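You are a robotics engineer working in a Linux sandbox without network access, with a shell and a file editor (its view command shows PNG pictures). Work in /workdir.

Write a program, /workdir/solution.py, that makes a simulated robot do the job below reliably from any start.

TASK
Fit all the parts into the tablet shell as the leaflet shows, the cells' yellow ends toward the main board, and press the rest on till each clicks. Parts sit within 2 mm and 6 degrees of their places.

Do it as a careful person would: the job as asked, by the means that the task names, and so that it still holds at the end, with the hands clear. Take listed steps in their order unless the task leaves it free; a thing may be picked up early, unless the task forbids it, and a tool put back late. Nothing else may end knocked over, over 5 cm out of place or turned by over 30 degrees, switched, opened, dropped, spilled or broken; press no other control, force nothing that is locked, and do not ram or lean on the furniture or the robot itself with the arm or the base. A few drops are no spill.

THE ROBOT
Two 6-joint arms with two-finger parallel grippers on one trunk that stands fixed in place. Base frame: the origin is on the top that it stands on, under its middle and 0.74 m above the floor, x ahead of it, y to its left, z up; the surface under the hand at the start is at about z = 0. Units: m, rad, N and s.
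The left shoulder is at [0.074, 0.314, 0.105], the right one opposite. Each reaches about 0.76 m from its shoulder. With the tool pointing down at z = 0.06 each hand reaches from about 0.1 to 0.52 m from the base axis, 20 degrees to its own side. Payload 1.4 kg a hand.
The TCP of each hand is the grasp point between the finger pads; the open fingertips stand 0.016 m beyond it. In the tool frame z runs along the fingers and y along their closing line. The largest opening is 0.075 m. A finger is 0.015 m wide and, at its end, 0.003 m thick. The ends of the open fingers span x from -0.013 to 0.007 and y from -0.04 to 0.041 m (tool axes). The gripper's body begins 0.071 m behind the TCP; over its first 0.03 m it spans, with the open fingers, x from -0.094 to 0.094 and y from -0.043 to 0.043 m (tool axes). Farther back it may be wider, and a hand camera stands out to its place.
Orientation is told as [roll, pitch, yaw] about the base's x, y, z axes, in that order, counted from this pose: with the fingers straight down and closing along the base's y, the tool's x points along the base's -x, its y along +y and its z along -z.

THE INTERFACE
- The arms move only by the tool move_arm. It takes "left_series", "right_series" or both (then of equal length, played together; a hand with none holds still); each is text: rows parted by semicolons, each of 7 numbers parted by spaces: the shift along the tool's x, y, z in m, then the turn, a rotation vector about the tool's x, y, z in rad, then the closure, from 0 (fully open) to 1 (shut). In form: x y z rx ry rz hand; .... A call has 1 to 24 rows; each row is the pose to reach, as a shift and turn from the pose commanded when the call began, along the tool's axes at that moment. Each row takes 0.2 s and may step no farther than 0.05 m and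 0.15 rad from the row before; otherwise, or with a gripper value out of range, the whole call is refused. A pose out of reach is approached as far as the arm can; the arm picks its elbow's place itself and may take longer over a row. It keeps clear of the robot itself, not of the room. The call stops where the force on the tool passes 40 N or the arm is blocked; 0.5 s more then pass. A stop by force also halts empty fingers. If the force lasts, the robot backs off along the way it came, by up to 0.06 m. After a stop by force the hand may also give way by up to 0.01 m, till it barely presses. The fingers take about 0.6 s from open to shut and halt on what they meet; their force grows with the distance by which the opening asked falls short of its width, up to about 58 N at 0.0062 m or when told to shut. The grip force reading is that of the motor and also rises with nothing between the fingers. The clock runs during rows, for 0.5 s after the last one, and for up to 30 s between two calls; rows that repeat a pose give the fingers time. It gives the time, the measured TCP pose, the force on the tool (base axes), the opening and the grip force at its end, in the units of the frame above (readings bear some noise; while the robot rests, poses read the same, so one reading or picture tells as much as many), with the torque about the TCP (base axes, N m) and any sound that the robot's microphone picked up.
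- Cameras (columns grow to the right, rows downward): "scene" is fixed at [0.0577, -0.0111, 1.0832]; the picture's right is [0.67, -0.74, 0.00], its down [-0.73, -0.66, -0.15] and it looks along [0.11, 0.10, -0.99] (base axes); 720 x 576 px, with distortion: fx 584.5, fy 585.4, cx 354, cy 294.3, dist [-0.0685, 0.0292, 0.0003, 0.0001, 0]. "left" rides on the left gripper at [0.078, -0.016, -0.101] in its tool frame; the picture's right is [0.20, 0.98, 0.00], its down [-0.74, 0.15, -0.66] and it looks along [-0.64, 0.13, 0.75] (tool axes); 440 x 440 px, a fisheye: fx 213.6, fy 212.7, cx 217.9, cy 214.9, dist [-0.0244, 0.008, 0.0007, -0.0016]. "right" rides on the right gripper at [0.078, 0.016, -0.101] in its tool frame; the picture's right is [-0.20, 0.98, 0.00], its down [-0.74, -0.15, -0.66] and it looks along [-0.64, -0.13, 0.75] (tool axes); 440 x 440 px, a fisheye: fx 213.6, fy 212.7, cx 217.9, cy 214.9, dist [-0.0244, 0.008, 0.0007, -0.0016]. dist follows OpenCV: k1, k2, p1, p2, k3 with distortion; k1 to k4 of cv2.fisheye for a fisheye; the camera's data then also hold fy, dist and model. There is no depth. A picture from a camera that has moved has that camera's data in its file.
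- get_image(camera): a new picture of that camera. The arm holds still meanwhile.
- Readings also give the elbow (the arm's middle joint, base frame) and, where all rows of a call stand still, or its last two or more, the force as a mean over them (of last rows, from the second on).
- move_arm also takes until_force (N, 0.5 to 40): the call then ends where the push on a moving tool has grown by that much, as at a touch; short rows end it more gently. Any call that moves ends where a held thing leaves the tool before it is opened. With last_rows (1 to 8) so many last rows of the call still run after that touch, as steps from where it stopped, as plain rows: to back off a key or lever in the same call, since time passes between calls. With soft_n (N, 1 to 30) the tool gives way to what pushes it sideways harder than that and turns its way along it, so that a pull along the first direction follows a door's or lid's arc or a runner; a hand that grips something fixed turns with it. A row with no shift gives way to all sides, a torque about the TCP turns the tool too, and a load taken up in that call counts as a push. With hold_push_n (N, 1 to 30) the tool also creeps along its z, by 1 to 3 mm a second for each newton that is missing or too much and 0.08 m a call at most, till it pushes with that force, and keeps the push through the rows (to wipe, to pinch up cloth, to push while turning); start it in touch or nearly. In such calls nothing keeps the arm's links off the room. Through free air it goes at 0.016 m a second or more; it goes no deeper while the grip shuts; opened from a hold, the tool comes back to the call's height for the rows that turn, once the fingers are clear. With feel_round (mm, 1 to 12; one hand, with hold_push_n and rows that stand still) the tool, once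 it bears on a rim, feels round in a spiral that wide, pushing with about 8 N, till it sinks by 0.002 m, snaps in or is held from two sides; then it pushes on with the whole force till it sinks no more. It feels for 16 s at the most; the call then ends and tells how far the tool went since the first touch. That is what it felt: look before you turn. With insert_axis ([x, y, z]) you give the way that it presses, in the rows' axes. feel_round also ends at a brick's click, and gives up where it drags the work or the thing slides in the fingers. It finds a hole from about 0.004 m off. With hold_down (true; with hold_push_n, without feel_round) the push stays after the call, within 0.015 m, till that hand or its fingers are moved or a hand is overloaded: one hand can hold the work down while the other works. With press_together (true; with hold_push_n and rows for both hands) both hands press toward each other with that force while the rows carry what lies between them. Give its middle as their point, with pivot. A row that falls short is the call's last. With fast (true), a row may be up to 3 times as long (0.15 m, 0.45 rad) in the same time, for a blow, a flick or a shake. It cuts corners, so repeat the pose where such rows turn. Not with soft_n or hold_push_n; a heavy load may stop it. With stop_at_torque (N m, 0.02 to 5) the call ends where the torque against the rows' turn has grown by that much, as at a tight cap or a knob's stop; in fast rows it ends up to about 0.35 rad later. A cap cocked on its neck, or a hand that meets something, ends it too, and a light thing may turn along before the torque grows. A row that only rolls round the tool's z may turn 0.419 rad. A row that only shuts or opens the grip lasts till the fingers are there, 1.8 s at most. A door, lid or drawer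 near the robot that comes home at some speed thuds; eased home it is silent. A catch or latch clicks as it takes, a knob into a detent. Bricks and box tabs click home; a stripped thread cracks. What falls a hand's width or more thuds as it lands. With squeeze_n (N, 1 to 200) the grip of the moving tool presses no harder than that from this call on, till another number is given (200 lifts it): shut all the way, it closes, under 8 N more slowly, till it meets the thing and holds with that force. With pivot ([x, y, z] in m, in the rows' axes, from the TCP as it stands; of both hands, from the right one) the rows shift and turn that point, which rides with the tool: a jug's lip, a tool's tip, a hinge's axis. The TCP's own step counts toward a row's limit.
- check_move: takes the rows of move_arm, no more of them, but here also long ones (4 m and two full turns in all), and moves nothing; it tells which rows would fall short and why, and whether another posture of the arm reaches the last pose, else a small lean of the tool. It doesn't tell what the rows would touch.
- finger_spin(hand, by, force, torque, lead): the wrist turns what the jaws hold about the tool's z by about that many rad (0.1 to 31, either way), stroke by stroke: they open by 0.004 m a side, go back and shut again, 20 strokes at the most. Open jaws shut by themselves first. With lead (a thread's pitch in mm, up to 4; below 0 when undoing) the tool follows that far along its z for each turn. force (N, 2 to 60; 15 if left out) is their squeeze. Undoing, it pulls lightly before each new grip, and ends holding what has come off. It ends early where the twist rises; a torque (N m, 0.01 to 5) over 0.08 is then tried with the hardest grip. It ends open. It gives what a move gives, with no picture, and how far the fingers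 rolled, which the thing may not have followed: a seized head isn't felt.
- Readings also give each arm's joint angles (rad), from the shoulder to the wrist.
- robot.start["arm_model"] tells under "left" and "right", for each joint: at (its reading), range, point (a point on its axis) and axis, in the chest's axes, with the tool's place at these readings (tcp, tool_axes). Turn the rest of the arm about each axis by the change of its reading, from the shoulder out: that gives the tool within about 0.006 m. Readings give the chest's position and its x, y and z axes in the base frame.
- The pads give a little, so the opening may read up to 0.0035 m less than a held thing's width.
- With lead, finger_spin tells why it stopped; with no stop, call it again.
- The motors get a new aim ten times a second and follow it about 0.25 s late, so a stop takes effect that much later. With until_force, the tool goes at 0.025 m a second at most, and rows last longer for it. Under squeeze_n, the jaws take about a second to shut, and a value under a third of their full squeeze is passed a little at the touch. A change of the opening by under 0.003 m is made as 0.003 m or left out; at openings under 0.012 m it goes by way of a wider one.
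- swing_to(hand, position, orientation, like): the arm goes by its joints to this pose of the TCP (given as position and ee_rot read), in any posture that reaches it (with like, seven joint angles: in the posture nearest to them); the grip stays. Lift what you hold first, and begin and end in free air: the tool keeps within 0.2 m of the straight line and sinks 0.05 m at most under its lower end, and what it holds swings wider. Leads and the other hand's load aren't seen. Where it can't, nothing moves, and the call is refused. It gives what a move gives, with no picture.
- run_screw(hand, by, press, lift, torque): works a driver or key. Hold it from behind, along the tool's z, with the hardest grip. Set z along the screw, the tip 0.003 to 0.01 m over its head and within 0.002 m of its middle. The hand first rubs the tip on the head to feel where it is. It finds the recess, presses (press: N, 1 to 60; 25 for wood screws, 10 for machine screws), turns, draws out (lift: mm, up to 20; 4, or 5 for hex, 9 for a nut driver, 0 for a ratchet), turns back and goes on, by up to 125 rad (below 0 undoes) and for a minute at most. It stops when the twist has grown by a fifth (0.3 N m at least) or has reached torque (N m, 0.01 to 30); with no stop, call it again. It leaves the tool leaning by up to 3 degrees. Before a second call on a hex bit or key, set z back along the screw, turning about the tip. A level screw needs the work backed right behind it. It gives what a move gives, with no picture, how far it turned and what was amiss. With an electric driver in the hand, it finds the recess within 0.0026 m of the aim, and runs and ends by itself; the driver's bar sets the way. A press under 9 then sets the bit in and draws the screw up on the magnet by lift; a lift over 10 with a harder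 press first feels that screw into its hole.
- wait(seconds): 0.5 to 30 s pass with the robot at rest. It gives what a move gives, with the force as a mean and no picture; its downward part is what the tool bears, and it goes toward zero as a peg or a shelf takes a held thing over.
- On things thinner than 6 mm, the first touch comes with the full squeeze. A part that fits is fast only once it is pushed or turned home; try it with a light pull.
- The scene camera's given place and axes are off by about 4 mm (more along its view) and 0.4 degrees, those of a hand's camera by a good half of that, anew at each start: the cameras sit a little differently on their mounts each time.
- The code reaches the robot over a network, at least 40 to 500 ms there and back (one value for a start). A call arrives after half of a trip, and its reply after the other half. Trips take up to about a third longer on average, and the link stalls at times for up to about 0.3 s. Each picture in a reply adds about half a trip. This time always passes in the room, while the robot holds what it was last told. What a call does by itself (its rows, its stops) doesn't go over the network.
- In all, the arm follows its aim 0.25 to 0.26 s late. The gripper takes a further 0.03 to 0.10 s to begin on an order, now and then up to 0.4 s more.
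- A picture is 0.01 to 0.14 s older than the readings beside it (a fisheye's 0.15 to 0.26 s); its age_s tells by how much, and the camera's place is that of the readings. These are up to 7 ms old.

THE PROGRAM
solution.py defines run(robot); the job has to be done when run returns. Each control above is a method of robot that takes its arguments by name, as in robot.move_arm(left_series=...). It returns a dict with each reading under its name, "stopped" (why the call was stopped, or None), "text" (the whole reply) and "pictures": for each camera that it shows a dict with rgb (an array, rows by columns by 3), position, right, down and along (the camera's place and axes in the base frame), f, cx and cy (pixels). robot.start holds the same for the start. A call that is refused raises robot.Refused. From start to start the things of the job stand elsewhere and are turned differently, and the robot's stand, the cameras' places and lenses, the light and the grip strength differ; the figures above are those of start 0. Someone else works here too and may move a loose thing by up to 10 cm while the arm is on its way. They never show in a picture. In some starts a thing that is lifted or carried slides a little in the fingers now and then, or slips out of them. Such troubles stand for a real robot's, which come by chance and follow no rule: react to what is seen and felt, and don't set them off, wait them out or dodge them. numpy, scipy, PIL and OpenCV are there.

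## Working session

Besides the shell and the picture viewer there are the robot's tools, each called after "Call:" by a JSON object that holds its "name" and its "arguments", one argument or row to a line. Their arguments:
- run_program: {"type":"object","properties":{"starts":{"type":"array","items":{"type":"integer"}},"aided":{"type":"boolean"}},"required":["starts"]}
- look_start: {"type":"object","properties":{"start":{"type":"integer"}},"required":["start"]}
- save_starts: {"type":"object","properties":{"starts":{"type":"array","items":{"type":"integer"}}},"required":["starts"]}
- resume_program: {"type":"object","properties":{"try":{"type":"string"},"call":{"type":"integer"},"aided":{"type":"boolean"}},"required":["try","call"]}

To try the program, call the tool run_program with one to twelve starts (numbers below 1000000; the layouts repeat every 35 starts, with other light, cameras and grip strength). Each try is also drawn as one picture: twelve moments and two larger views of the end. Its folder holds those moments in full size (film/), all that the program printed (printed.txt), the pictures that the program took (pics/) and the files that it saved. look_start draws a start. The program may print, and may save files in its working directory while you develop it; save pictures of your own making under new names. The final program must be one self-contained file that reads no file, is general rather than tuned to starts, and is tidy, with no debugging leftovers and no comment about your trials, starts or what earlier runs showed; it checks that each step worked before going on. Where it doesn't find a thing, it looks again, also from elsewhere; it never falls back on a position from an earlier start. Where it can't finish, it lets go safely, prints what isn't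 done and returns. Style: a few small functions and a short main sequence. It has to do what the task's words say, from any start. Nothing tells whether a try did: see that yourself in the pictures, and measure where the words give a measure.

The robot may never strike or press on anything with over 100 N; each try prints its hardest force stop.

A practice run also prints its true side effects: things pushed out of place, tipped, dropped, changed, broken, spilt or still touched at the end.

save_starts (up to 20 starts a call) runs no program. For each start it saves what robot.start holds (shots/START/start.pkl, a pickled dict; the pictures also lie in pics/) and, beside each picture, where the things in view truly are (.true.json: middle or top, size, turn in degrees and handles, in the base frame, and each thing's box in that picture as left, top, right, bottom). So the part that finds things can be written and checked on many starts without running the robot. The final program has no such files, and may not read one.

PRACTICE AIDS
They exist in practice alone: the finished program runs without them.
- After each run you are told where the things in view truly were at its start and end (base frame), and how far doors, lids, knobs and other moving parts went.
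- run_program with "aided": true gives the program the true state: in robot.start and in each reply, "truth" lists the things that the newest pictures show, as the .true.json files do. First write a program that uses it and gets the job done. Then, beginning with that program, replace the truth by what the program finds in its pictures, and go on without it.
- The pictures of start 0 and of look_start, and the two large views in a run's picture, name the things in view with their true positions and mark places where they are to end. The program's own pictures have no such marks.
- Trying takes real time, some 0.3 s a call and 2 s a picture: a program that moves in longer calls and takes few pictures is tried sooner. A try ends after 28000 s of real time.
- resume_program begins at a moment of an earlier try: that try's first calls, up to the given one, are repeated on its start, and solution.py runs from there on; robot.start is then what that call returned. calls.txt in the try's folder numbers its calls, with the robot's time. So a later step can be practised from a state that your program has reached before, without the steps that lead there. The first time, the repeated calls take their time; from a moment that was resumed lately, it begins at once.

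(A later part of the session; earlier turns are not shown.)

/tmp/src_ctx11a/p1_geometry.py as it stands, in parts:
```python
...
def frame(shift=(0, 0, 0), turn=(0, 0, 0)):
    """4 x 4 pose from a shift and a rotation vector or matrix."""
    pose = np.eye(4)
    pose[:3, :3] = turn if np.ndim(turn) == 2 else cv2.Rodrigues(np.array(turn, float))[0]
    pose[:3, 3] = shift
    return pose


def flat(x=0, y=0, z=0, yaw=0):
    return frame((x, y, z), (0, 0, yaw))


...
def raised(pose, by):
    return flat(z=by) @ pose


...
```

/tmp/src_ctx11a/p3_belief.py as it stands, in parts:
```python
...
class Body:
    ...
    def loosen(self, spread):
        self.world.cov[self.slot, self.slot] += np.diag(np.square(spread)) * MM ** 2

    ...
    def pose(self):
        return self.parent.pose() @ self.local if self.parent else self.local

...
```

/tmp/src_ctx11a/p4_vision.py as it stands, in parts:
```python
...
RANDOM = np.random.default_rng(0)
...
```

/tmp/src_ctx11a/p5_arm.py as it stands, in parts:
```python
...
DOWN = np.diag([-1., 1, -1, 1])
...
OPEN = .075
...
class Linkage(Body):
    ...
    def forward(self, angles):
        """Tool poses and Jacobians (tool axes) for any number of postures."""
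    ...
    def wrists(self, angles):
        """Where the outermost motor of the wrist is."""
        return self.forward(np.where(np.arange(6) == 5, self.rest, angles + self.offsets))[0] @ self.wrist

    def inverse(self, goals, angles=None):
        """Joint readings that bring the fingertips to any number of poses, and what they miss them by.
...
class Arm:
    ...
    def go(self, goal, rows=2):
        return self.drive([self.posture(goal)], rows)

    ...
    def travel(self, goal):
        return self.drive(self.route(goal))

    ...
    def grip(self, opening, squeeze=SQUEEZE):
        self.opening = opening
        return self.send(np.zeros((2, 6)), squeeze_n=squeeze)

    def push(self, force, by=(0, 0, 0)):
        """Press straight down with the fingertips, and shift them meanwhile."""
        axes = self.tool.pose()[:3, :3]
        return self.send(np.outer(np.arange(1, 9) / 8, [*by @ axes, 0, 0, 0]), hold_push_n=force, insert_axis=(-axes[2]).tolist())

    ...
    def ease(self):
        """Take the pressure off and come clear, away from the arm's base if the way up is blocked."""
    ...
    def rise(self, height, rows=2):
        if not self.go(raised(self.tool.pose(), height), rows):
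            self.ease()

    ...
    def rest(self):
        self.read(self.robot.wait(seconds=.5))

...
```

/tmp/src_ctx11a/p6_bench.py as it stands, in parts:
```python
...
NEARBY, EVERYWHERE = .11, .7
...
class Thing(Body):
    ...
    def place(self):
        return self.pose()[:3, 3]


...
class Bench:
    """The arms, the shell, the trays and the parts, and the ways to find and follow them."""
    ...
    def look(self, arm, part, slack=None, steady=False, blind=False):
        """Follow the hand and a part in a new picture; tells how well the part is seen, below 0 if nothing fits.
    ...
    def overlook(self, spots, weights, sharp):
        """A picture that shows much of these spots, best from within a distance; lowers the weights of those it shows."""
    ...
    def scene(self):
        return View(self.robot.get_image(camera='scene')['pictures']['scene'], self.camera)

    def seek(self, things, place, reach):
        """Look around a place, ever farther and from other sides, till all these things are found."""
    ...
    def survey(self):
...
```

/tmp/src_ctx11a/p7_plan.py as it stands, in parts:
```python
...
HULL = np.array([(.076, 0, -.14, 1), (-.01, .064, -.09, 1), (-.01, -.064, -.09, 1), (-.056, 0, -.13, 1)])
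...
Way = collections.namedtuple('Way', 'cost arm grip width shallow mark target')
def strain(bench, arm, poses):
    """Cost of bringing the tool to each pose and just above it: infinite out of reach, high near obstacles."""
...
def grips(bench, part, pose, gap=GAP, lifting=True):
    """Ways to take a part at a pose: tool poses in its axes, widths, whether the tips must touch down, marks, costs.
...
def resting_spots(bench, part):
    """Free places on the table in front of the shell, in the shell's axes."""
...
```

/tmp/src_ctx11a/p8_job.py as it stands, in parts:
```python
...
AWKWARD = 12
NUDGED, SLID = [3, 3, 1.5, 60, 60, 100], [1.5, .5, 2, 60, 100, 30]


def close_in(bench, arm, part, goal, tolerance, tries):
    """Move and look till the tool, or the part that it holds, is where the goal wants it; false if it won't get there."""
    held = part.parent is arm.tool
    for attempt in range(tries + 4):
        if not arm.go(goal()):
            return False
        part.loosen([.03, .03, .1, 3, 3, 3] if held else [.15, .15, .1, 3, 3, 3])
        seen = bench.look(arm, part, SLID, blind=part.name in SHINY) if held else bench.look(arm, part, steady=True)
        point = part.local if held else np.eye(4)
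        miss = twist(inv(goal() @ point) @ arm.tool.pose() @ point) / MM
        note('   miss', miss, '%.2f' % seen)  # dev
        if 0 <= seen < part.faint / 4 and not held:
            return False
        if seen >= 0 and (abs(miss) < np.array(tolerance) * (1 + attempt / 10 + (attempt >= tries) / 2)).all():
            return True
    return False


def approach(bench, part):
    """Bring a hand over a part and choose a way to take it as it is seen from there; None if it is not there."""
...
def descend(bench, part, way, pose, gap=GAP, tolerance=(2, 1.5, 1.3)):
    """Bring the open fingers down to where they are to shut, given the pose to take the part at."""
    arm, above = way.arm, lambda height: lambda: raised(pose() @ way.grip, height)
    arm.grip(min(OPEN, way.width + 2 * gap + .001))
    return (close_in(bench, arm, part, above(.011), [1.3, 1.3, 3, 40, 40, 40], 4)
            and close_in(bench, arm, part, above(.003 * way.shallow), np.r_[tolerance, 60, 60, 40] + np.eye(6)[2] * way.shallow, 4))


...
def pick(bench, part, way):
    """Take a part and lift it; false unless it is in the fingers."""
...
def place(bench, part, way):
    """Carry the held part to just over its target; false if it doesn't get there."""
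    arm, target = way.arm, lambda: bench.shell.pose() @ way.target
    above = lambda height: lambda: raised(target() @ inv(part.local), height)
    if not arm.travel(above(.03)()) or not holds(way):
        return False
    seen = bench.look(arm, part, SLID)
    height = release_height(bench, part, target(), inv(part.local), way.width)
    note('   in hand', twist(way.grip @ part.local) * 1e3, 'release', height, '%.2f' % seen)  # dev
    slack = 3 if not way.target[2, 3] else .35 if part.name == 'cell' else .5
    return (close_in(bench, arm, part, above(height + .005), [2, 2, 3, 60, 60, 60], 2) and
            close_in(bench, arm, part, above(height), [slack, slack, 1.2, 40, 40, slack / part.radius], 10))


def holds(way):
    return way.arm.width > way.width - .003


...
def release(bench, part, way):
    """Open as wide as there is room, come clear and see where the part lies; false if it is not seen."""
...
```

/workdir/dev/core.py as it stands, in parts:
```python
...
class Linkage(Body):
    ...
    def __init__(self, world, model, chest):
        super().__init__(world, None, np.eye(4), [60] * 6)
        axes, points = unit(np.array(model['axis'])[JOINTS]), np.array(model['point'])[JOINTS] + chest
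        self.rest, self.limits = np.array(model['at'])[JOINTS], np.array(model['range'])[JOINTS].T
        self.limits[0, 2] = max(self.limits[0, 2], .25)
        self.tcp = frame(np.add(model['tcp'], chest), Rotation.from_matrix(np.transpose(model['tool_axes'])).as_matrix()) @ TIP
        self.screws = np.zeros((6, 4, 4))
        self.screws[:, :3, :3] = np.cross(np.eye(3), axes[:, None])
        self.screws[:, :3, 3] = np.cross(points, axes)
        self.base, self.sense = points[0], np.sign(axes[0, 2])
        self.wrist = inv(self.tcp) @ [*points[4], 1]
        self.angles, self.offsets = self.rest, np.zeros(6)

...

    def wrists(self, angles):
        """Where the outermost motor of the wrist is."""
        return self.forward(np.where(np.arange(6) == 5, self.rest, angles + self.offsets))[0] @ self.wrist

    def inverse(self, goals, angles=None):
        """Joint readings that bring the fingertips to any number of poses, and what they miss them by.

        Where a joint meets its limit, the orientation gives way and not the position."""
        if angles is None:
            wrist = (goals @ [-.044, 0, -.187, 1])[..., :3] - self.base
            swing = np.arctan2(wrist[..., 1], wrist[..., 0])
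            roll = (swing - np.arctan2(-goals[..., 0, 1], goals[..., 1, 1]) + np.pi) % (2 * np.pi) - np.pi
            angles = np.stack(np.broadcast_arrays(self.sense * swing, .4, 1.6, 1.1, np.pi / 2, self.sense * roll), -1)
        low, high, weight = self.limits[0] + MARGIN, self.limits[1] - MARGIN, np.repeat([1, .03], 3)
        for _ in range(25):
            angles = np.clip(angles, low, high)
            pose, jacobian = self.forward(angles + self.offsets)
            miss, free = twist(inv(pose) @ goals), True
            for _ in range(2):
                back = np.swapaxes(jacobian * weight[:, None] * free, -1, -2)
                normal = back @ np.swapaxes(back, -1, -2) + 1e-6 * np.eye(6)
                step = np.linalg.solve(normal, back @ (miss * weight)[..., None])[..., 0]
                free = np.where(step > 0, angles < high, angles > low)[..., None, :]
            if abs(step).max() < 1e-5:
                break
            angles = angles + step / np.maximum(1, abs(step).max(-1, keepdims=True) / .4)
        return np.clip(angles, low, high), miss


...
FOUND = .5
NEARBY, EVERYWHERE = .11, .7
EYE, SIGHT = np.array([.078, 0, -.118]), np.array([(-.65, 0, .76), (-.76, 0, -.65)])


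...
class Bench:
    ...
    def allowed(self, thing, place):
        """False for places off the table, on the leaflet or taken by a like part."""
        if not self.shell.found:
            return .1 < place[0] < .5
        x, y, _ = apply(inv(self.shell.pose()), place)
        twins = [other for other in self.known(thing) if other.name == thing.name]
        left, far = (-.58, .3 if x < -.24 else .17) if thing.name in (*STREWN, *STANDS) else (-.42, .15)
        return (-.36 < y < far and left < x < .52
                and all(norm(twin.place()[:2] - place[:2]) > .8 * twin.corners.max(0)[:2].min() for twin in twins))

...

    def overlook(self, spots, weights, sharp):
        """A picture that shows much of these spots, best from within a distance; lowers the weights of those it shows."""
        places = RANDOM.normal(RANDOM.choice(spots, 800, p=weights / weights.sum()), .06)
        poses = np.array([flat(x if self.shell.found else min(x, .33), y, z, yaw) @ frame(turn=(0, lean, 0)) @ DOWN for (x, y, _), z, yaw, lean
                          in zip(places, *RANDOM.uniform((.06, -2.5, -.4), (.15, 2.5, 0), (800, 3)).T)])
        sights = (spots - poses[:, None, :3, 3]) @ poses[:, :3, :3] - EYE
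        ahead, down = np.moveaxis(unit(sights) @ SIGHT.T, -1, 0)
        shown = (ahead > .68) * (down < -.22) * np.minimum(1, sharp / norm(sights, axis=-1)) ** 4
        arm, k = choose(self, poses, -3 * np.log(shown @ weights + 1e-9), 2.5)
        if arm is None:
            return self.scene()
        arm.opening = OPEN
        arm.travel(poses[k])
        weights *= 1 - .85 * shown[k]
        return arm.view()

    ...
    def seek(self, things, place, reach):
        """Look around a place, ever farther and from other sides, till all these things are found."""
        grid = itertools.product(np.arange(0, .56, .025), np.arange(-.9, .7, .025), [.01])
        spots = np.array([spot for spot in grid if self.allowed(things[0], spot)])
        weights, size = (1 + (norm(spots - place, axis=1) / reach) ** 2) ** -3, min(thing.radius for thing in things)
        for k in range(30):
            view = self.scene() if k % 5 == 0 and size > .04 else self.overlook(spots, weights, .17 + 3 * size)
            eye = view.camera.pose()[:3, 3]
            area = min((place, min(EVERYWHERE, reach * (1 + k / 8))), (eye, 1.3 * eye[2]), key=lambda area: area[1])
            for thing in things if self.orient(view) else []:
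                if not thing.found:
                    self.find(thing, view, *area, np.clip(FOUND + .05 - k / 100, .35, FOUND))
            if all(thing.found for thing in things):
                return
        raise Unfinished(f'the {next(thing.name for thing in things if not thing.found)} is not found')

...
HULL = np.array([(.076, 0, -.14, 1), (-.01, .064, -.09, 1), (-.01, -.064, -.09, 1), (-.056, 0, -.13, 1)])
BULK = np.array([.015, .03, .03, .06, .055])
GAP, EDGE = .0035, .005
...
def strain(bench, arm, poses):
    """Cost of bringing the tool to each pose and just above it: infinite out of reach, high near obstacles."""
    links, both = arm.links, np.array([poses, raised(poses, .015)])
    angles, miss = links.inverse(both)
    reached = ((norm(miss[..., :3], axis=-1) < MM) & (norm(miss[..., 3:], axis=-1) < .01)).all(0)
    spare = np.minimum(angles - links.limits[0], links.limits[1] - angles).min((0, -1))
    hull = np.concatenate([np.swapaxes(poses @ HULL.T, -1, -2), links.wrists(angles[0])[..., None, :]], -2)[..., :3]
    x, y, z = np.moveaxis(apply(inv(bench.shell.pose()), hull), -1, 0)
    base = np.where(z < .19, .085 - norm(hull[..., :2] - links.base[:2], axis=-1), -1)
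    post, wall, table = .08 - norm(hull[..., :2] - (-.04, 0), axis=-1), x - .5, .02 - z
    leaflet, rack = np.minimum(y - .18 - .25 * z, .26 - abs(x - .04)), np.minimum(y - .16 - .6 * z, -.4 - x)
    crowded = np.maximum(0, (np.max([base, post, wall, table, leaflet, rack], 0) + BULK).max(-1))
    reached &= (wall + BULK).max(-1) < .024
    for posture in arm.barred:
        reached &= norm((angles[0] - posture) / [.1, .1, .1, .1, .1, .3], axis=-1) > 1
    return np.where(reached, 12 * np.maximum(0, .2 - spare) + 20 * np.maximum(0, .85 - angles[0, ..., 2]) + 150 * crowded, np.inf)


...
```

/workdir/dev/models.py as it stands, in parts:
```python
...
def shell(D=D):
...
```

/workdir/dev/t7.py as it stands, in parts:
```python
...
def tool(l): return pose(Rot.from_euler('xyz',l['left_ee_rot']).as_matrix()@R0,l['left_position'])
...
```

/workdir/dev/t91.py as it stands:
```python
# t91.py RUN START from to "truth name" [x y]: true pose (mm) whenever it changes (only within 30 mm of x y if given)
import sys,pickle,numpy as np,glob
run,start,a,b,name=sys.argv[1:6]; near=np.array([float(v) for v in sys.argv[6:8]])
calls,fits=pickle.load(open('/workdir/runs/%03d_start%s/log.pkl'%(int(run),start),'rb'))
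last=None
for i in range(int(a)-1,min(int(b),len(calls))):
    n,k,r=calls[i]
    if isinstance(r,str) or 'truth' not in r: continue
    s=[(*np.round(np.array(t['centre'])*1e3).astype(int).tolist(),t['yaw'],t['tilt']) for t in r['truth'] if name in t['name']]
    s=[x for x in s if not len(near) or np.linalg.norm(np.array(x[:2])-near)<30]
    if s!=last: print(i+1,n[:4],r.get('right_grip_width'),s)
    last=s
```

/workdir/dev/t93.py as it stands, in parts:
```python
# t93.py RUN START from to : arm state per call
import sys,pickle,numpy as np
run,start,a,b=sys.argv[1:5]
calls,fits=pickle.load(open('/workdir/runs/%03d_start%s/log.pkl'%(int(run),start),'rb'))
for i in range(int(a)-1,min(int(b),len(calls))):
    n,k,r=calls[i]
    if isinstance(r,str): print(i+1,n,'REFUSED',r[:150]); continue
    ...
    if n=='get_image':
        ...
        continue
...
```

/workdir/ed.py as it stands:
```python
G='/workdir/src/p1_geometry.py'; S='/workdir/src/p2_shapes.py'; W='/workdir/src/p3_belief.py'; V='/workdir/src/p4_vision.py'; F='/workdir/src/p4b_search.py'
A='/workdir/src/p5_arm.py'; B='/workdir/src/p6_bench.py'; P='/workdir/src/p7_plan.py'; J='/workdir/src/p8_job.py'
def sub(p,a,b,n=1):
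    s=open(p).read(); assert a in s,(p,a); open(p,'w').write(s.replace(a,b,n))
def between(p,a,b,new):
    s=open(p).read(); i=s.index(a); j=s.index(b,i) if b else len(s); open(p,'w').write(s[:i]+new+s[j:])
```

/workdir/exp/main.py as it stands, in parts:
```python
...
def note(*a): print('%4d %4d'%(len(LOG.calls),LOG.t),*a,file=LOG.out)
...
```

```bash
cd /workdir && python3 - <<'E'
from ed import *
sub(A,"        self.wrist = inv(self.tcp) @ [*points[4], 1]\n","        self.points = np.c_[points, np.ones(6)] @ inv(self.tcp).T\n")
between(A,"    def wrists(self, angles):","    def inverse(",'''    def joint(self, angles, k):
        """Where a joint is."""
        return self.forward(np.where(np.arange(6) < k, angles + self.offsets, self.rest))[0] @ self.points[k]

''')
sub(P,"BULK = np.array([.015, .03, .03, .06, .055])","BULK = np.array([.015, .03, .03, .06, .05, .055])")
sub(P,"""    hull = np.concatenate([np.swapaxes(poses @ HULL.T, -1, -2), links.wrists(angles[0])[..., None, :]], -2)[..., :3]""",
"""    hull = np.stack([*(poses @ point for point in HULL), links.joint(angles[0], 2), links.joint(angles[0], 4)], -2)[..., :3]""")
sub(B,"""        if not self.shell.found:
            return .1 < place[0] < .5
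""","""        if not self.shell.found:
            return .1 < place[0] < .5
        if any((abs(place[:2] - arm.links.base[:2]) < FOOT).all() for arm in self.arms):
            return False
""")
sub(B,"False for places off the table, on the leaflet or taken by a like part.","False for places off the table, on an arm's foot or the leaflet, or taken by a like part.")
sub(B,"NEARBY, EVERYWHERE = .11, .7\n","NEARBY, EVERYWHERE = .11, .7\nFOOT = .036, .1\n")
between(B,"    def overlook(self","        places = RANDOM",'''    def overlook(self, spots, weights, sharp):
        """A picture that shows much of these spots, best from within a distance, and how well it shows each."""
''')
sub(B,"""            return self.scene()
        arm.opening = OPEN
        arm.travel(poses[k])
        weights *= 1 - .85 * shown[k]
        return arm.view()""","""            return self.scene(), 0
        arm.opening = OPEN
        arm.travel(poses[k])
        return arm.view(), shown[k]""")
between(B,"        weights, size = (1 + (norm(spots","            for thing in things if self.orient",'''        unseen, size = 1, min(thing.radius for thing in things)
        for k in range(30):
            weights = unseen / (1 + (norm(spots - place, axis=1) / reach) ** 2) ** 3
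            view, shown = (self.scene(), 0) if k % 5 == 0 and size > .04 else self.overlook(spots, weights, .17 + 3 * size)
            eye, unseen, reach = view.camera.pose()[:3, 3], unseen * (1 - .85 * shown), min(EVERYWHERE, 1.15 * reach)
            area = min((place, reach), (eye, 1.3 * eye[2]), key=lambda area: area[1])
''')
E
grep -n "spreader" src/p2_shapes.py | cut -c1-220; python3 lg.py 034 312 774 996 | grep -v miss | cut -c1-150 | head -90; python3 dev/t91.py 034 312 701 996 "copper heat spreader"
```

```text
23:    'spreader': [(-3, 54, 23.9)],
30:    'right tray': [('main board', -22, 92, 0), ('spreader', -25, 38, 0), ('long can', 5, -12, 0),
81:    'spreader': [box(0, 0, 80, 18, 0, 1.1, COPPER)],
98:    'spreader': [(x, 0, 0, 18, 1, -9) for x in (0, -16, 16)],
101:         'long ribbon': [(0, 0), (0, 20), (0, -20)], 'short ribbon': [(0, 0), (0, 4)], 'spreader': [(0, 0), (-16, 0), (16, 0)]}
774 lies [239.9 42.4 -19.1 21.6 -0.2 -17.5]
774 PART spreader 4
774 plan 19.1 right lean -0.3 (2, 0, np.False_) True [-3. 54. 23.9]
782 laid [240.4 42.0 -19.4 26.3 1.0 -18.7]
793 drag [1.2 69.9 0.]
797 lies [170.2 43.2 -19.2 53.9 -1.1 -16.8]
797 PART spreader 5
797 plan 5.0 right lean 0.2 (1, 0, np.True_) False [-3. 54. 23.9]
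801 settled [-12.0 0.3]
801 found spreader score 0.9 [407.6 -637.9 4.9] -90.89236515272981
801 plan 10.8 right lean -0.3 (2, 0, np.False_) True [-3. 54. 23.9]
821 closed 0.0 [8.39 -1.01 -0.39 13.66 -46.66 8.53] plan z 2.0 [-2.5 2.3 9.]
826 lies [235.3 42.1 -19.6 36.6 -11.6 -16.4]
826 PART spreader 6
826 plan 20.0 right lean -0.2 (2, 0, np.False_) True [-3. 54. 23.9]
834 laid [236.3 46.8 -19.4 38.4 -4.3 40.0]
837 drag [-2.7 69.9 0.]
841 lies [166.4 44.1 -19.3 48.4 -3.2 40.6]
841 PART spreader 7
841 plan 5.3 right lean 0.2 (1, 0, np.True_) False [-3. 54. 23.9]
845 settled [-11.2 6.3]
845 found spreader score 0.9 [410.7 -633.2 5.2] -87.47944553030266
845 plan 11.8 right lean -0.1 (1, 0, np.False_) True [-3. 54. 23.9]
859 ! move_arm ['stopped in row 2 (right hand): the held thing left the tool; the commanded pose is now the measured one']
859 closed 0.0 [5.16 -4.96 4.6 17.58 -39.21 0.83] plan z 0.3 [0.1 -0.3 0.2]
863 lies [231.2 46.3 -19.1 23.2 -6.9 47.1]
863 PART spreader 8
863 plan 22.4 right lean -0.1 (1, 0, np.False_) True [-3. 54. 23.9]
872 laid [231.7 48.6 -19.4 25.7 -8.1 29.3]
884 late [0. -0.0 0.0 0. -0. 0.]
887 lies [232.4 47.9 -19.9 35.1 -19.3 33.7]
887 PART spreader 9
887 plan 23.4 right lean -0.2 (0, 0, np.False_) True [-3. 54. 23.9]
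896 laid [231.9 48.0 -19.9 31.9 -19.1 45.9]
906 closed 0.0 [2.85 12.98 -0.61 77.05 -28.37 7.1] plan z 8.8 [-2.3 3.4 8.5]
910 lies [232.1 48.1 -19.9 23.2 -18.5 41.8]
910 PART spreader 10
910 plan 25.1 right lean -0.2 (0, 0, np.False_) True [-3. 54. 23.9]
919 laid [231.9 47.5 -19.9 25.2 -15.4 60.0]
931 closed 0.0 [2.08 11.9 -1.25 72.35 -29.18 6.95] plan z 9.0 [0.3 0.4 11.8]
935 lies [232.0 48.3 -19.9 23.4 -17.1 34.1]
935 PART spreader 11
935 plan 25.2 right lean -0.2 (2, 0, np.False_) True [-3. 54. 23.9]
943 laid [231.5 48.3 -19.8 19.0 -24.4 34.0]
946 drag [-2.5 69.9 0.]
950 lies [161.6 45.8 -19.7 17.2 -21.5 31.6]
950 PART spreader 12
950 plan 5.3 right lean 0.2 (1, 0, np.True_) False [-3. 54. 23.9]
954 settled [-16.1 4.3]
954 found spreader score 0.9 [413.0 -627.5 5.4] -87.94158427953826
954 plan 21.0 right lean -0.5 (1, 0, np.False_) True [-3. 54. 23.9]
962 laid [226.4 48.5 -18.6 29.6 5.5 30.1]
967 drag [-2.7 69.9 0.]
971 lies [156.6 46.0 -18.9 43. 2.6 31.2]
971 PART spreader 13
971 plan 5.0 right lean 0.2 (1, 0, np.True_) False [-3. 54. 23.9]
979 settled [-4.6 -34.5]
979 found spreader score 0.9 [414.3 -622.6 4.7] -88.09601374473199
979 lies [220.8 48.4 -19.0 -29.1 6.4 29.6]
979 PART spreader 14
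979 plan 25.5 right lean -0.3 (2, 0, np.False_) True [-3. 54. 23.9]
987 laid [221.0 47.9 -19.4 -9.2 -8.2 28.7]
990 drag [-2.0 69.9 0.]
994 lies [151.1 46.2 -19.4 -3.9 -10.1 26.8]
996 END cpu 132.285968557
701 get_ None []
705 get_ None [(390, -639, 13, -93.0, 0)]
717 move 0.0175 [(389, -640, 13, -93.0, 0)]
719 move 0.0077 [(413, -645, 6, -91.0, 0)]
732 get_ None []
```

```bash
cd /workdir && for f in runs/02[6-9]_start*/log.txt runs/03*_start*/log.txt; do awk -v f=$f '$3=="PART"{name=$4" "$5" "$6; n=0} $3=="plan"{pl=$4" "$7" "$8$9" "$11} $3=="closed"{cl=$4; ph="lift"} $3=="in"{ph="over"} /held thing left/{print substr(f,6,12),$1,name,"|",pl,"|",cl,ph,$8,$9} $3=="drop"&&$4=="False"{print substr(f,6,12),$1,name,"|",pl,"dropFalse"}' $f; done | cut -c1-140; ls -d runs/02[6-9]_start* runs/03*_start* | wc -l; grep -c drag runs/0[23]*/log.txt | grep -v ":0"; python3 dev/t93.py 034 312 789 797 | cut -c1-170;  python3 dev/t93.py 034 312 716 720 | cut -c1-170
```

```text
026_start210 144 cell 1  | 2.3 0.00 (0,0, False | 0.0653 lift 8 (left
026_start210 145 cell 1  | 2.3 0.00 (0,0, False dropFalse
026_start254 1210 spreader 4  | 9.7 -0.29 (2,2, True | 0.0166 lift 3 (right
028_start281 49 main board 1 | 5.1 -0.10 (2,2, True | 0.005 lift 3 (right
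028_start282 104 cell 0  | 2.2 0.00 (1,0, False | 0.0544 lift 8 (right
028_start282 105 cell 0  | 2.2 0.00 (1,0, False dropFalse
028_start284 841 spreader 1  | 3.3 -0.10 (0,0, True | 0.0172 lift 3 (left
029_start285 158 cell 0  | 2.7 0.00 (1,0, False | 0.0541 lift 17 (right
029_start285 159 cell 0  | 2.7 0.00 (1,0, False dropFalse
029_start285 250 large camera 0 | 1.8 0.00 (0,2, False | 0.0141 lift 3 (right
029_start288 46 main board 0 | 5.0 -0.10 (0,0, True | 0.0049 lift 18 (right
029_start288 47 main board 0 | 5.0 -0.10 (0,0, True dropFalse
029_start292 729 spreader 1  | 3.4 -0.10 (0,0, True | 0.0175 over 1 (left
030_start294 38 main board 0 | 3.3 0.10 (0,2, True | 0.0051 lift 7 (right
030_start294 39 main board 0 | 3.3 0.10 (0,2, True dropFalse
032_start294 613 long ribbon 5 | 6.8 0.10 (2,0, True | 0.0087 lift 3 (right
034_start312 719 spreader 0  | 3.3 -0.10 (1,0, False | 0.0175 lift 4 (right
034_start312 749 spreader 2  | 7.0 -0.20 (1,0, True | 0.0171 lift 3 (right
034_start312 772 spreader 3  | 17.1 -0.20 (0,0, True | 0.0171 lift 3 (right
034_start312 859 spreader 7  | 11.8 -0.10 (1,0, True | 0.0 lift 2 (right
49
runs/029_start274/log.txt:2
runs/029_start285/log.txt:4
runs/034_start312/log.txt:5
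789 move r 2 [404.5, -651.7, 29.8] [-0.79, 0.88, 0.93, 1.13, 1.76, 0.72] 0.0 [3.2, -2.2, -0.2]  
791 move r 2 [405.7, -651.0, 30.6] [-0.79, 0.88, 0.92, 1.13, 1.76, 0.73] 0.0 [-2.1, 2.2, -1.0]  
793 move r 2 [408.0, -652.2, 26.6] [-0.78, 0.88, 0.94, 1.11, 1.76, 0.73] 0.0 [-0.5, 0.9, 2.9]  
794 move r 8 [408.1, -652.3, 26.4] [-0.78, 0.88, 0.94, 1.11, 1.76, 0.73] 0.0 [1.6, -1.7, 5.8] {'hold_push_n': 5} 
795 move r 8 [412.6, -605.1, 26.0] [-0.69, 0.67, 1.32, 0.89, 1.83, 0.83] 0.0 [1.1, -2.2, 3.5] {'hold_push_n': 5} 
796 move r 3 [403.8, -583.1, 52.5] [-0.68, 0.66, 1.21, 1.1, 1.79, 0.83] 0.0 [-0.4, 0.4, -0.3]  
797 swin r 1 [403.4, -583.6, 52.4] [-0.68, 0.66, 1.21, 1.1, 1.79, 0.83] 0.0 [-0.9, 0.1, -0.6]  
717 move r 2 [385.9, -625.8, 24.4] [-0.82, 0.86, 0.98, 1.22, 1.66, 0.76] 0.0175 [-2.1, 1.0, -0.7] {'squeeze_n': 18} 
719 move r 4 [386.7, -626.1, 59.7] [-0.82, 0.87, 0.83, 1.36, 1.66, 0.76] 0.0077 [-0.3, 0.1, -0.3]  stopped in row 4 (right hand): the held thing left the tool; the comma
720 swin r 1 [386.9, -625.9, 59.9] [-0.82, 0.87, 0.83, 1.36, 1.66, 0.76] 0.0 [0.2, 0.0, 0.7]  
```

```bash
cd /workdir && ls -t exp | head -12; cat build.py; sed -n 1,60p exp/$(ls -t exp | head -1); grep -n "drag" -B3 -A4 runs/029_start274/log.txt | grep -v "  \. " | cut -c1-130 | head -24
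```

```text
near.py
tangle.py
main.py
skew.py
grips.py
late.py
reach.py
e6.py
e5.py
lab.py
e4.py
e3.py
import sys,glob,re,ast
core=''.join(open(f).read() for f in sorted(glob.glob('/workdir/src/p*.py')))
open('/workdir/dev/core.py','w').write(core)
if sys.argv[1:]==['final']:
    final=''.join(l for l in core.splitlines(True) if not l.rstrip().endswith('# dev'))
    ast.parse(final); assert not re.search(r'\b(note|record)\(',final)
    open('/workdir/solution.py','w').write(final)
elif len(sys.argv)>1:
    open('/workdir/solution.py','w').write(core+'\n\n'+''.join(open(f).read() for f in sys.argv[1:]))
import pickle
def note(*a): pass
def record(*a): pass
def run(robot):
    bench=Bench(robot); out=[]
    for arm in bench.arms: arm.sync()
    bench.arms[0].park(True); arm=bench.arms[1]; L=arm.links
    arm.travel(flat(.3,-.314,.12,0)@DOWN)
    cases=[(yaw,lean,0,z,.5) for yaw in np.arange(-8,8)*np.pi/8 for lean in (-.4,-.2,0,.15,.3,.45,.6) for z in (.02,.05)]
    cases+=[(yaw,lean,roll,.02,.5) for yaw in np.arange(-2,2)*np.pi/2 for lean in (-.3,0,.15,.3,.45) for roll in (-.3,-.15,.15,.3)]
    cases+=[(yaw,lean,0,.02,c) for yaw in np.arange(-2,2)*np.pi/2 for lean in (0,.3) for c in (0,1)]
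    xs=np.linspace(.215,.14,16)
    for yaw,lean,roll,z,c in cases:
        poses=np.array([flat(x,-.311,z,yaw)@frame(turn=(roll,lean,0))@DOWN for x in xs])
        q,miss=L.inverse(poses)
        ok=(norm(miss[:,:3],axis=1)<MM)&(norm(miss[:,3:],axis=1)<.01)
        if not ok[0]: continue
        n=len(ok) if ok.all() else ok.argmin()
        path=np.array([arm.aim+(q[0]-arm.aim)*s for s in np.linspace(.125,1,8)]+list(q[:n]))
        try: r=robot.check_move(right_series=';'.join(' '.join('%.6f'%v for v in (*s,c)) for s in arm.steps(path)))['text']
        except robot.Refused as e: r='refused '+str(e)
        out.append(((yaw,lean,roll,z,c),poses[:n],q[:n],r))
    pickle.dump((robot.start['arm_model'],out),open('near.pkl','wb'))
910- 649  951    miss [-1.08 -0.83  0.07  2.29 -0.04 -1.25] 0.78
911: 650  953    drag [-14.54   3.7    0.  ]
912- 654  960    lies [ 352.39   -8.4   -17.74   15.57  102.82 -266.13]
913- 654  960 PART long ribbon 2
914- 654  960   plan 11.5 right lean 0.20 (3, 0, np.True_) True [  0.  -13.3  22.9]
--
933- 668  975    miss [ 1.04  0.35 -0.55  2.32 -1.4  -3.48] 0.80
934: 669  977    drag [ 67.92 -16.96   0.  ]
935- 673  985    lies [ 374.52   73.63  -17.2    14.87  105.14 -265.75]
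936- 673  985 PART long ribbon 3
937- 673  985   plan 1.8 right lean 0.00 (0, 0, np.False_) False [  0.  -13.3  22.9]
```

```bash
cd /workdir && cat src/p3_belief.py | sed -n 1,80p; sed -n 725,737p runs/034_start312/calls.txt | cut -c1-120
```

```text
# ---------------------------------------------------------------- belief

class World:
    """One Kalman filter over the poses of all bodies, each told relative to its parent."""

    def __init__(self):
        self.bodies, self.cov = [], np.zeros((0, 0))

    def jacobian(self, body, reference=None):
        """How the state moves a body, in its own axes, relative to another."""
        matrix, back = np.zeros((6, len(self.cov))), inv(body.pose())
        for sign, end in ((1, body), (-1, reference)):
            for link in end.chain() if end else []:
                matrix[:, link.slot] += sign * adjoint(back @ link.pose()) @ link.basis
        return matrix

    def shift(self, change):
        for body in self.bodies:
            if change[body.slot].any():
                body.nudge(change[body.slot])

    def tie(self, body, reference, pose, spread):
        """Take in that a body has this pose relative to another; false if that is not believable."""
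        slopes, miss = self.jacobian(body, reference), twist(inv(body.seen_from(reference)) @ pose)
        weight = inv(slopes @ self.cov @ slopes.T + np.diag(np.square(spread)) * MM ** 2)
        if miss @ weight @ miss > 40:
            return False
        gain = self.cov @ slopes.T @ weight
        self.shift(gain @ miss)
        self.cov = self.cov - gain @ slopes @ self.cov
        return True

    def save(self):
        return self.cov.copy(), [dict(vars(body)) for body in self.bodies]

    def restore(self, saved):
        self.cov = saved[0].copy()
        for body, fields in zip(self.bodies, saved[1]):
            vars(body).update(fields)


class Body:
    basis = np.eye(6)

    def __init__(self, world, parent, local, spread, solids=()):
        self.world, self.solids = world, solids
        self.slot = slice(len(world.cov), len(world.cov) + 6)
        world.cov = np.pad(world.cov, (0, 6))
        world.bodies.append(self)
        self.put(parent, local, spread)

    def put(self, parent, local, spread):
        """Forget what was known; spread is along and about the body's axes (mm, mrad)."""
        self.parent, self.local = parent, local
        self.world.cov[self.slot] = self.world.cov[:, self.slot] = 0
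        self.loosen(spread)

    def loosen(self, spread):
        self.world.cov[self.slot, self.slot] += np.diag(np.square(spread)) * MM ** 2

    def nudge(self, step):
        self.local = self.local @ untwist(step)

    def pose(self):
        return self.parent.pose() @ self.local if self.parent else self.local

    def seen_from(self, other):
        return inv(other.pose()) @ self.pose()

    def chain(self):
        return (self.parent.chain() if self.parent else []) + [self]


class Camera(Body):
    gain = None
725 755.5 s check_move
726 756.4 s move_arm
727 756.7 s get_image
728 757.1 s check_move
729 757.1 s check_move
730 757.9 s move_arm
731 758.2 s get_image
732 758.6 s get_image
733 760.2 s check_move
734 762.7 s move_arm
735 763.0 s get_image
736 763.8 s check_move
737 763.8 s check_move
```

```bash
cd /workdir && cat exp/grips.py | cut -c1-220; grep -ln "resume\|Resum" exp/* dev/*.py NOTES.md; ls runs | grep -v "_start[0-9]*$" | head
```

```text
def job(robot):
    global SQUEEZE
    bench=Bench(robot); bench.survey(); part=[p for p in bench.parts if p.name=='board'][0]
    def true():
        b=[t for t in robot.calls[-1][2].get('truth',[]) if t['name']=='main board']
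        return b and (b[0]['centre'],b[0]['tilt'])
    for rep in range(3):
        for mode in 'ABCD':
            way=approach(bench,part)
            if not way: note('lost'); part.found=False; bench.seek([part],part.place(),NEARBY); continue
            arm=way[0]; width=.0055 if mode in 'AC' else .0118
            lean=(0,-.25,.2)[rep]
            gs=np.array([flat(0,-.01158,.0016+.0053*abs(lean),q*np.pi/2)@frame(turn=(0,lean,0))@DOWN for q in ((0,2) if mode in 'AC' else (1,3))])
            c=strain(bench,arm,part.pose()@gs); grip=gs[c.argmin()]
            if c.min()==np.inf: note('unreachable',mode,lean); continue
            above=lambda h:lambda: raised(part.pose()@grip,h)
            arm.opening=width+2*GAP+.001; arm.travel(above(.03)()); bench.look(arm,part,NUDGED,1)
            if not close_in(bench,arm,part,above(.011),lambda:np.eye(4),[1.3,1.3,3,40,40,40],2): continue
            close_in(bench,arm,part,above(0 if mode in 'AB' else .001),lambda:np.eye(4),[2,1.5,.8,60,60,40],1)
            if mode in 'CD': arm.send(np.zeros((6,6)),hold_push_n=5)
            z=part.seen_from(arm.tool)[2,3]
            arm.grip(0)
            w=arm.width; f=arm.force
            if mode in 'CD': arm.ease()
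            else: arm.go(raised(arm.tool.pose(),.035),4)
            p=arm.tool.pose(); arm.go(flat(.04,.03)@p); arm.go(p); arm.rest()
            held=arm.width>width-.0035
            note('TRIAL',mode,lean,held,'z %.1f w %.1f %.1f'%(z*1e3,w*1e3,arm.width*1e3),f,true())
            if held: arm.go(above(.002)(),4)
            arm.grip(width+.01); arm.go(above(.03)()); part.loosen(NUDGED)
```

```bash
cd /workdir && python3 - <<'E'
from ed import *
sub(J,"NUDGED, SLID = [3, 3, 1.5, 60, 60, 100], [1.5, .5, 2, 60, 100, 30]\n","""NUDGED = [3, 3, 1.5, 60, 60, 100]


def slid(part):
    \"\"\"How far a held part may have moved between the fingers.\"\"\"
    x, y = abs(part.local[1, :2])
    return [.5 + 1.5 * y, .5 + 1.5 * x, 2, 60 + 40 * x, 60 + 40 * y, 30]
""")
sub(J,"bench.look(arm, part, SLID, blind","bench.look(arm, part, slid(part), blind")
sub(J,"seen = bench.look(arm, part, SLID)","seen = bench.look(arm, part, slid(part))")
E
cat > exp/flat.py <<'E'
def job(robot):
    bench=Bench(robot); bench.survey(); part=[p for p in bench.parts if p.name=='spreader'][0]
    way=approach(bench,part); arm=way.arm
    spots=resting_spots(bench,part); shell=bench.shell.pose()
    def ease_of(spot):
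        poses=np.array([shell@spot@frame(turn=(0,l,0))@DOWN for l in (-.55,0,.3)]+[shell@spot@way.grip])
        c=np.minimum(strain(bench,arm,poses),strain(bench,arm,poses[:,:]@flat(yaw=np.pi))+[9,9,9,99])
        return np.minimum(c,20).sum()
    spot=min(spots,key=ease_of); way=way._replace(target=spot); note('SPOT',spot[:3,3],ease_of(spot))
    assert pick(bench,part,way); place(bench,part,way); release(bench,part,way)
    for squeeze,force,lean in itertools.product((18,6,45),(25,8),(0,-.3,-.55,.3)):
        part.loosen([1,1,.3,10,10,20])
        poses,widths,shallow,marks,costs=grips(bench,part,part.pose())
        c=strain(bench,arm,part.pose()@poses)+50*(abs(poses[:,2,0]-np.sin(lean))>.06)+50*(abs(poses[:,2,1])>.01)+3*np.array([m[0]>0 for m in marks]); k=c.argmin()
        if c[k]>30: note('TRIAL unreachable',lean); continue
        way=Way(0,arm,poses[k],widths[k],True,marks[k],spot)
        arm.opening=.04; arm.travel(raised(part.pose()@way.grip,.04))
        if bench.look(arm,part,[8,8,2,80,80,150])<.3: part.found=False; bench.seek([part],part.place(),NEARBY); note('TRIAL lost'); continue
        if not descend(bench,part,way,part.pose): note('TRIAL no descent'); continue
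        arm.go(part.pose()@way.grip); arm.push(force); f=arm.force[2]
        arm.grip(0,squeeze); w=arm.width; low=arm.tool.pose()
        arm.ease(); first=holds(way)
        if first:
            p=arm.tool.pose(); arm.go(flat(.04,.03)@p); arm.go(p); arm.rest()
        note('TRIAL',squeeze,force,lean,'first',first,'held',holds(way),'f %.0f w %.1f %.1f'%(f,w*1e3,arm.width*1e3))
        if holds(way): arm.go(raised(low,.004),4)
        arm.grip(.03); arm.rise(.03); part.loosen(NUDGED)
E
python3 build.py exp/main.py exp/flat.py
```

```text
(no output)
```

Call:
{"name": "run_program", "arguments": {
  "starts": [312,294,305]
}}

```text
start 312: the program ran to its end; ended at 478 s after 415 calls; force stops 1, the hardest at 40 N; side effects: none; picture: runs/035_start312/film.png
truly, at the start (base frame, m): battery cell middle [0.473, -0.105, 0.002], turned 154.0 degrees; battery cell middle [0.126, -0.026, 0.005], turned 161.0 degrees; short ribbon middle [0.269, -0.676, 0.013], turned -93.0 degrees; short ribbon middle [0.267, -0.72, 0.013], turned -93.0 degrees; speaker box middle [0.246, -0.056, 0.015], turned -100.0 degrees; speaker box middle [0.238, -0.099, 0.015], turned -100.0 degrees; speaker box middle [0.231, -0.143, 0.015], turned -100.0 degrees; speaker box middle [0.224, -0.186, 0.015], turned -100.0 degrees; large camera middle [0.166, -0.109, 0.015], turned -100.0 degrees; small camera middle [0.157, -0.158, 0.015], turned -100.0 degrees; vibration motor middle [0.174, -0.06, 0.014], turned -100.0 degrees; charging board middle [0.273, -0.61, 0.014], turned 87.0 degrees; long ribbon middle [0.402, -0.731, 0.013], turned -93.0 degrees; long shield can middle [0.338, -0.667, 0.013], turned -93.0 degrees; short shield can middle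 [0.341, -0.607, 0.013], turned -93.0 degrees; copper heat spreader middle [0.389, -0.639, 0.013], turned -93.0 degrees
truly, at the end (base frame, m): battery cell middle [0.473, -0.105, 0.002], turned 154.0 degrees; battery cell middle [0.126, -0.026, 0.005], turned 161.0 degrees; main board middle [0.047, -0.603, 0.002], turned -97.0 degrees; speaker box middle [0.246, -0.056, 0.015], turned -100.0 degrees; speaker box middle [0.238, -0.099, 0.015], turned -100.0 degrees; speaker box middle [0.231, -0.143, 0.015], turned -100.0 degrees; speaker box middle [0.224, -0.186, 0.015], turned -100.0 degrees; large camera middle [0.166, -0.109, 0.015], turned -100.0 degrees; small camera middle [0.157, -0.158, 0.015], turned -100.0 degrees; vibration motor middle [0.174, -0.06, 0.014], turned -100.0 degrees; charging board middle [0.273, -0.61, 0.014], turned 87.0 degrees; long ribbon middle [0.402, -0.731, 0.013], turned -93.0 degrees; long shield can middle [0.338, -0.667, 0.013], turned -93.0 degrees; short shield can middle [0.341, -0.607, 0.013], turned -93.0 degrees; copper heat spreader middle [0.218, -0.492, 0.001], turned -83.0 degrees; parts board middle [0.35, -0.662, 0.006], turned -93.0 degrees

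start 294: the program ran to its end; ended at 462 s after 396 calls; force stops 2, the hardest at 47 N; side effects: none; picture: runs/035_start294/film.png
truly, at the start (base frame, m): battery cell middle [0.264, 0.034, 0.002], turned -11.0 degrees; battery cell middle [0.144, -0.072, 0.005], turned -12.0 degrees; main board middle [0.095, -0.445, 0.002], turned 56.0 degrees; short ribbon middle [0.106, -0.655, 0.013], turned -94.0 degrees; short ribbon middle [0.102, -0.699, 0.013], turned -94.0 degrees; speaker box middle [0.278, -0.046, 0.015], turned -91.0 degrees; speaker box middle [0.277, -0.09, 0.015], turned -91.0 degrees; speaker box middle [0.277, -0.134, 0.015], turned -91.0 degrees; speaker box middle [0.277, -0.178, 0.015], turned -91.0 degrees; large camera middle [0.207, -0.111, 0.015], turned -91.0 degrees; small camera middle [0.207, -0.161, 0.015], turned -91.0 degrees; vibration motor middle [0.208, -0.061, 0.014], turned -91.0 degrees; charging board middle [0.11, -0.59, 0.014], turned 86.0 degrees; long ribbon middle [0.237, -0.713, 0.013], turned -94.0 degrees; long shield can middle [0.174, -0.647, 0.013], turned -94.0 degrees; short shield can middle [0.178, -0.587, 0.013], turned -94.0 degrees
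truly, at the end (base frame, m): battery cell middle [0.264, 0.034, 0.002], turned -11.0 degrees; battery cell middle [0.144, -0.072, 0.005], turned -12.0 degrees; main board middle [0.095, -0.445, 0.002], turned 56.0 degrees; short ribbon middle [0.106, -0.655, 0.013], turned -94.0 degrees; short ribbon middle [0.102, -0.699, 0.013], turned -94.0 degrees; speaker box middle [0.278, -0.046, 0.015], turned -91.0 degrees; speaker box middle [0.277, -0.09, 0.015], turned -91.0 degrees; speaker box middle [0.277, -0.134, 0.015], turned -91.0 degrees; speaker box middle [0.277, -0.178, 0.015], turned -91.0 degrees; large camera middle [0.207, -0.111, 0.015], turned -91.0 degrees; small camera middle [0.207, -0.161, 0.015], turned -91.0 degrees; vibration motor middle [0.208, -0.061, 0.014], turned -91.0 degrees; charging board middle [0.11, -0.59, 0.014], turned 86.0 degrees; long ribbon middle [0.237, -0.713, 0.013], turned -94.0 degrees; long shield can middle [0.174, -0.647, 0.013], turned -94.0 degrees; short shield can middle [0.178, -0.587, 0.013], turned -94.0 degrees

start 305: the program ran to its end; ended at 556 s after 379 calls; force stops 3, the hardest at 47 N; side effects: none; picture: runs/035_start305/film.png
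truly, at the start (base frame, m): battery cell middle [0.48, 0.089, 0.002], turned 47.0 degrees; battery cell middle [0.442, -0.144, 0.002], turned -61.0 degrees; main board middle [0.364, -0.618, 0.002], turned 158.0 degrees; short ribbon middle [0.236, -0.47, 0.013], turned -93.0 degrees; short ribbon middle [0.234, -0.514, 0.013], turned -93.0 degrees; speaker box middle [0.218, 0.14, 0.015], turned -66.0 degrees; speaker box middle [0.236, 0.1, 0.015], turned -66.0 degrees; speaker box middle [0.254, 0.06, 0.015], turned -66.0 degrees; speaker box middle [0.271, 0.019, 0.015], turned -66.0 degrees; large camera middle [0.181, 0.051, 0.015], turned -66.0 degrees; small camera middle [0.201, 0.005, 0.015], turned -66.0 degrees; vibration motor middle [0.16, 0.097, 0.014], turned -66.0 degrees; charging board middle [0.24, -0.404, 0.014], turned 87.0 degrees; long ribbon middle [0.369, -0.525, 0.013], turned -93.0 degrees; long shield can middle [0.305, -0.461, 0.013], turned -93.0 degrees; short shield can middle [0.308, -0.401, 0.013], turned -93.0 degrees
truly, at the end (base frame, m): battery cell middle [0.48, 0.089, 0.002], turned 47.0 degrees; battery cell middle [0.442, -0.144, 0.002], turned -61.0 degrees; main board middle [0.364, -0.618, 0.002], turned 158.0 degrees; short ribbon middle [0.236, -0.47, 0.013], turned -93.0 degrees; short ribbon middle [0.234, -0.514, 0.013], turned -93.0 degrees; speaker box middle [0.218, 0.141, 0.015], turned -66.0 degrees; speaker box middle [0.236, 0.101, 0.015], turned -66.0 degrees; speaker box middle [0.253, 0.061, 0.015], turned -66.0 degrees; speaker box middle [0.271, 0.02, 0.015], turned -66.0 degrees; large camera middle [0.181, 0.053, 0.015], turned -66.0 degrees; small camera middle [0.201, 0.007, 0.015],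 turned -66.0 degrees; vibration motor middle [0.16, 0.099, 0.014], turned -66.0 degrees; charging board middle [0.239, -0.404, 0.014], turned 87.0 degrees; long ribbon middle [0.369, -0.525, 0.013], turned -93.0 degrees; long shield can middle [0.305, -0.461, 0.013], turned -93.0 degrees; short shield can middle [0.308, -0.401, 0.013], turned -93.0 degrees
```

```bash
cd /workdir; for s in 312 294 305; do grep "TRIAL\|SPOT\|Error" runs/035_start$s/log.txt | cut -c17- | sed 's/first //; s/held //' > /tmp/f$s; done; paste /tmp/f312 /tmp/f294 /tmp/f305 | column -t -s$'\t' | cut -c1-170
```

```text
bash: column: command not found
```

```bash
cd /workdir && paste -d'|' /tmp/f312 /tmp/f294 /tmp/f305 | sed 's/False/-/g; s/True/YES/g' | cut -c1-170
```

```text
 0.06 -0.14  0.  ] 0.0| 0.12 -0.14  0.  ] 0.0|-0.12 -0.14  0.  ] 0.0
18 25 0 - - f 26 w 17.2 0.1|18 25 0 - - f 24 w 17.2 0.0|18 25 0 - - f 24 w 17.3 0.0
18 25 -0.3 - - f 26 w 17.1 0.0|18 25 -0.3 - - f 24 w 0.0 0.0|18 25 -0.3 - - f 24 w 13.8 0.0
18 25 -0.55 - - f 26 w 17.1 0.4|18 25 -0.55 - - f 24 w 17.2 0.0|18 25 -0.55 - - f 24 w 11.1 0.0
18 25 0.3 - - f 22 w 12.1 0.0|18 25 0.3 - - f 24 w 17.2 0.0|18 25 0.3 - - f 23 w 17.3 0.0
18 8 0 - - f 8 w 17.1 0.0|18 8 0 - - f 8 w 17.2 0.0|18 8 0 - - f 8 w 17.3 0.0
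18 8 -0.3 - - f 9 w 17.2 0.0|18 8 -0.3 - - f 11 w 17.2 0.0|18 8 -0.3 - - f 9 w 17.3 0.0
18 8 -0.55 - - f 10 w 0.0 0.0|18 8 -0.55 - - f 9 w 17.2 0.0|18 8 -0.55 - - f 9 w 17.3 0.0
18 8 0.3 - - f 8 w 0.0 0.0|18 8 0.3 - - f 9 w 17.2 0.0|18 8 0.3 - - f 9 w 17.3 0.0
6 25 0 - - f 24 w 17.1 0.0|6 25 0 - - f 26 w 17.3 0.0|6 25 0 - - f 25 w 17.5 0.0
6 25 -0.3 - - f 25 w 10.7 0.0|6 25 -0.3 - - f 25 w 16.7 0.0|6 25 -0.3 - - f 25 w 6.7 0.0
6 25 -0.55 - - f 26 w 17.7 0.0|6 25 -0.55 - - f 24 w 23.0 0.0|no descent
6 25 0.3 - - f 19 w 6.6 0.0|6 25 0.3 - - f 25 w 22.8 0.0|6 25 0.3 - - f 22 w 17.5 0.0
6 8 0 - - f 7 w 0.0 0.0|6 8 0 YES YES f 9 w 17.7 17.7|6 8 0 - - f 8 w 17.5 0.0
6 8 -0.3 - - f 8 w 17.5 0.0|6 8 -0.3 - - f 10 w 17.7 0.0|6 8 -0.3 - - f 9 w 0.0 0.0
6 8 -0.55 - - f 10 w 17.5 0.0|6 8 -0.55 - - f 9 w 17.5 0.0|no descent
6 8 0.3 - - f 5 w 0.0 0.0|6 8 0.3 - - f 8 w 17.7 0.0|6 8 0.3 - - f 7 w 17.5 0.3
no descent|45 25 0 - - f 24 w 16.8 0.0|45 25 0 - - f 22 w 16.7 0.0
no descent|45 25 -0.3 - - f 25 w 0.0 0.0|45 25 -0.3 - - f 24 w 16.7 0.0
no descent|45 25 -0.55 - - f 24 w 0.0 0.0|no descent
45 25 0.3 - - f 23 w 0.0 0.0|45 25 0.3 - - f 24 w 16.7 0.9|45 25 0.3 - - f 24 w 0.0 0.0
45 8 0 - - f 9 w 0.0 0.0|45 8 0 - - f 8 w 16.8 0.0|45 8 0 - - f 9 w 16.7 0.0
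45 8 -0.3 - - f 9 w 16.8 0.0|45 8 -0.3 - - f 9 w 16.8 0.0|45 8 -0.3 YES YES f 9 w 16.7 16.7
no descent|45 8 -0.55 - - f 10 w 16.8 0.0|no descent
45 8 0.3 - - f 8 w 0.0 0.0|45 8 0.3 - - f 10 w 16.8 0.0|45 8 0.3 - - f 8 w 16.5 0.0
```

```bash
cd /workdir; python3 lg.py 034 308 420 505 | grep -v miss | cut -c1-200; python3 lg.py 034 311 215 245 | grep -v miss | cut -c1-200
```

```text
436 drop [0.2 0.5 4.2 -2.0 2.0 0.3]
439 lies [0.0 -0.0 0.7 1.1 0.2 -1.3]
443 laid [0.0 -0.1 0.7 0.9 2.1 -6.0]
457 press (0, 0) 13 [0.1 0.2 9.8] []
458 press (0, 0) 22 [-1.9 2.3 17.3] []
459 press (0, 0) 30 [-4.3 5.7 25.] []
460 press (0, 0) 30 [-5.5 6.5 27.8] []
469 laid [-0.1 0.0 1.3 -21.3 16.2 -22.1]
473 press (0, 0) 13 [-1.1 2.3 7.8] []
474 press (0, 0) 22 [-2.2 3.4 17.2] []
475 press (0, 0) 30 [-5.2 5.1 24.5] []
476 press (0, 0) 30 [-4.9 7.9 28.3] []
482 centre [0.1 0.0 0.] left (0, 0, np.False_) False
217 in hand [0.32 -0.05 1.33 10.23 -11.8 -1.33] release 0.0039 0.52
225 drop [-0.2 -0.2 3.6 -1.9 2.4 -0.5]
228 lies [0.0 -0.3 1.2 1.7 -2.6 -0.5]
232 laid [-0.0 -0.3 1.3 2.8 -7.1 -0.5]
236 press (0, 0) 13 [-0.2 -1.5 11.4] []
237 press (0, 0) 22 [-2.9 0.2 20.] []
238 ! move_arm ['stopped in row 2 (left hand): the force on the tool passed its limit at 40 N (the readings are from after the stop); the commanded pose is now the measured one']
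241 DONE motor [-0.0 -0.0 -0.0 0.0 -0.0 -0.]
241 PART large camera 0
241 plan 1.8 left lean 0.0 (0, 0, np.False_) False [-70. 50. 18.]
```

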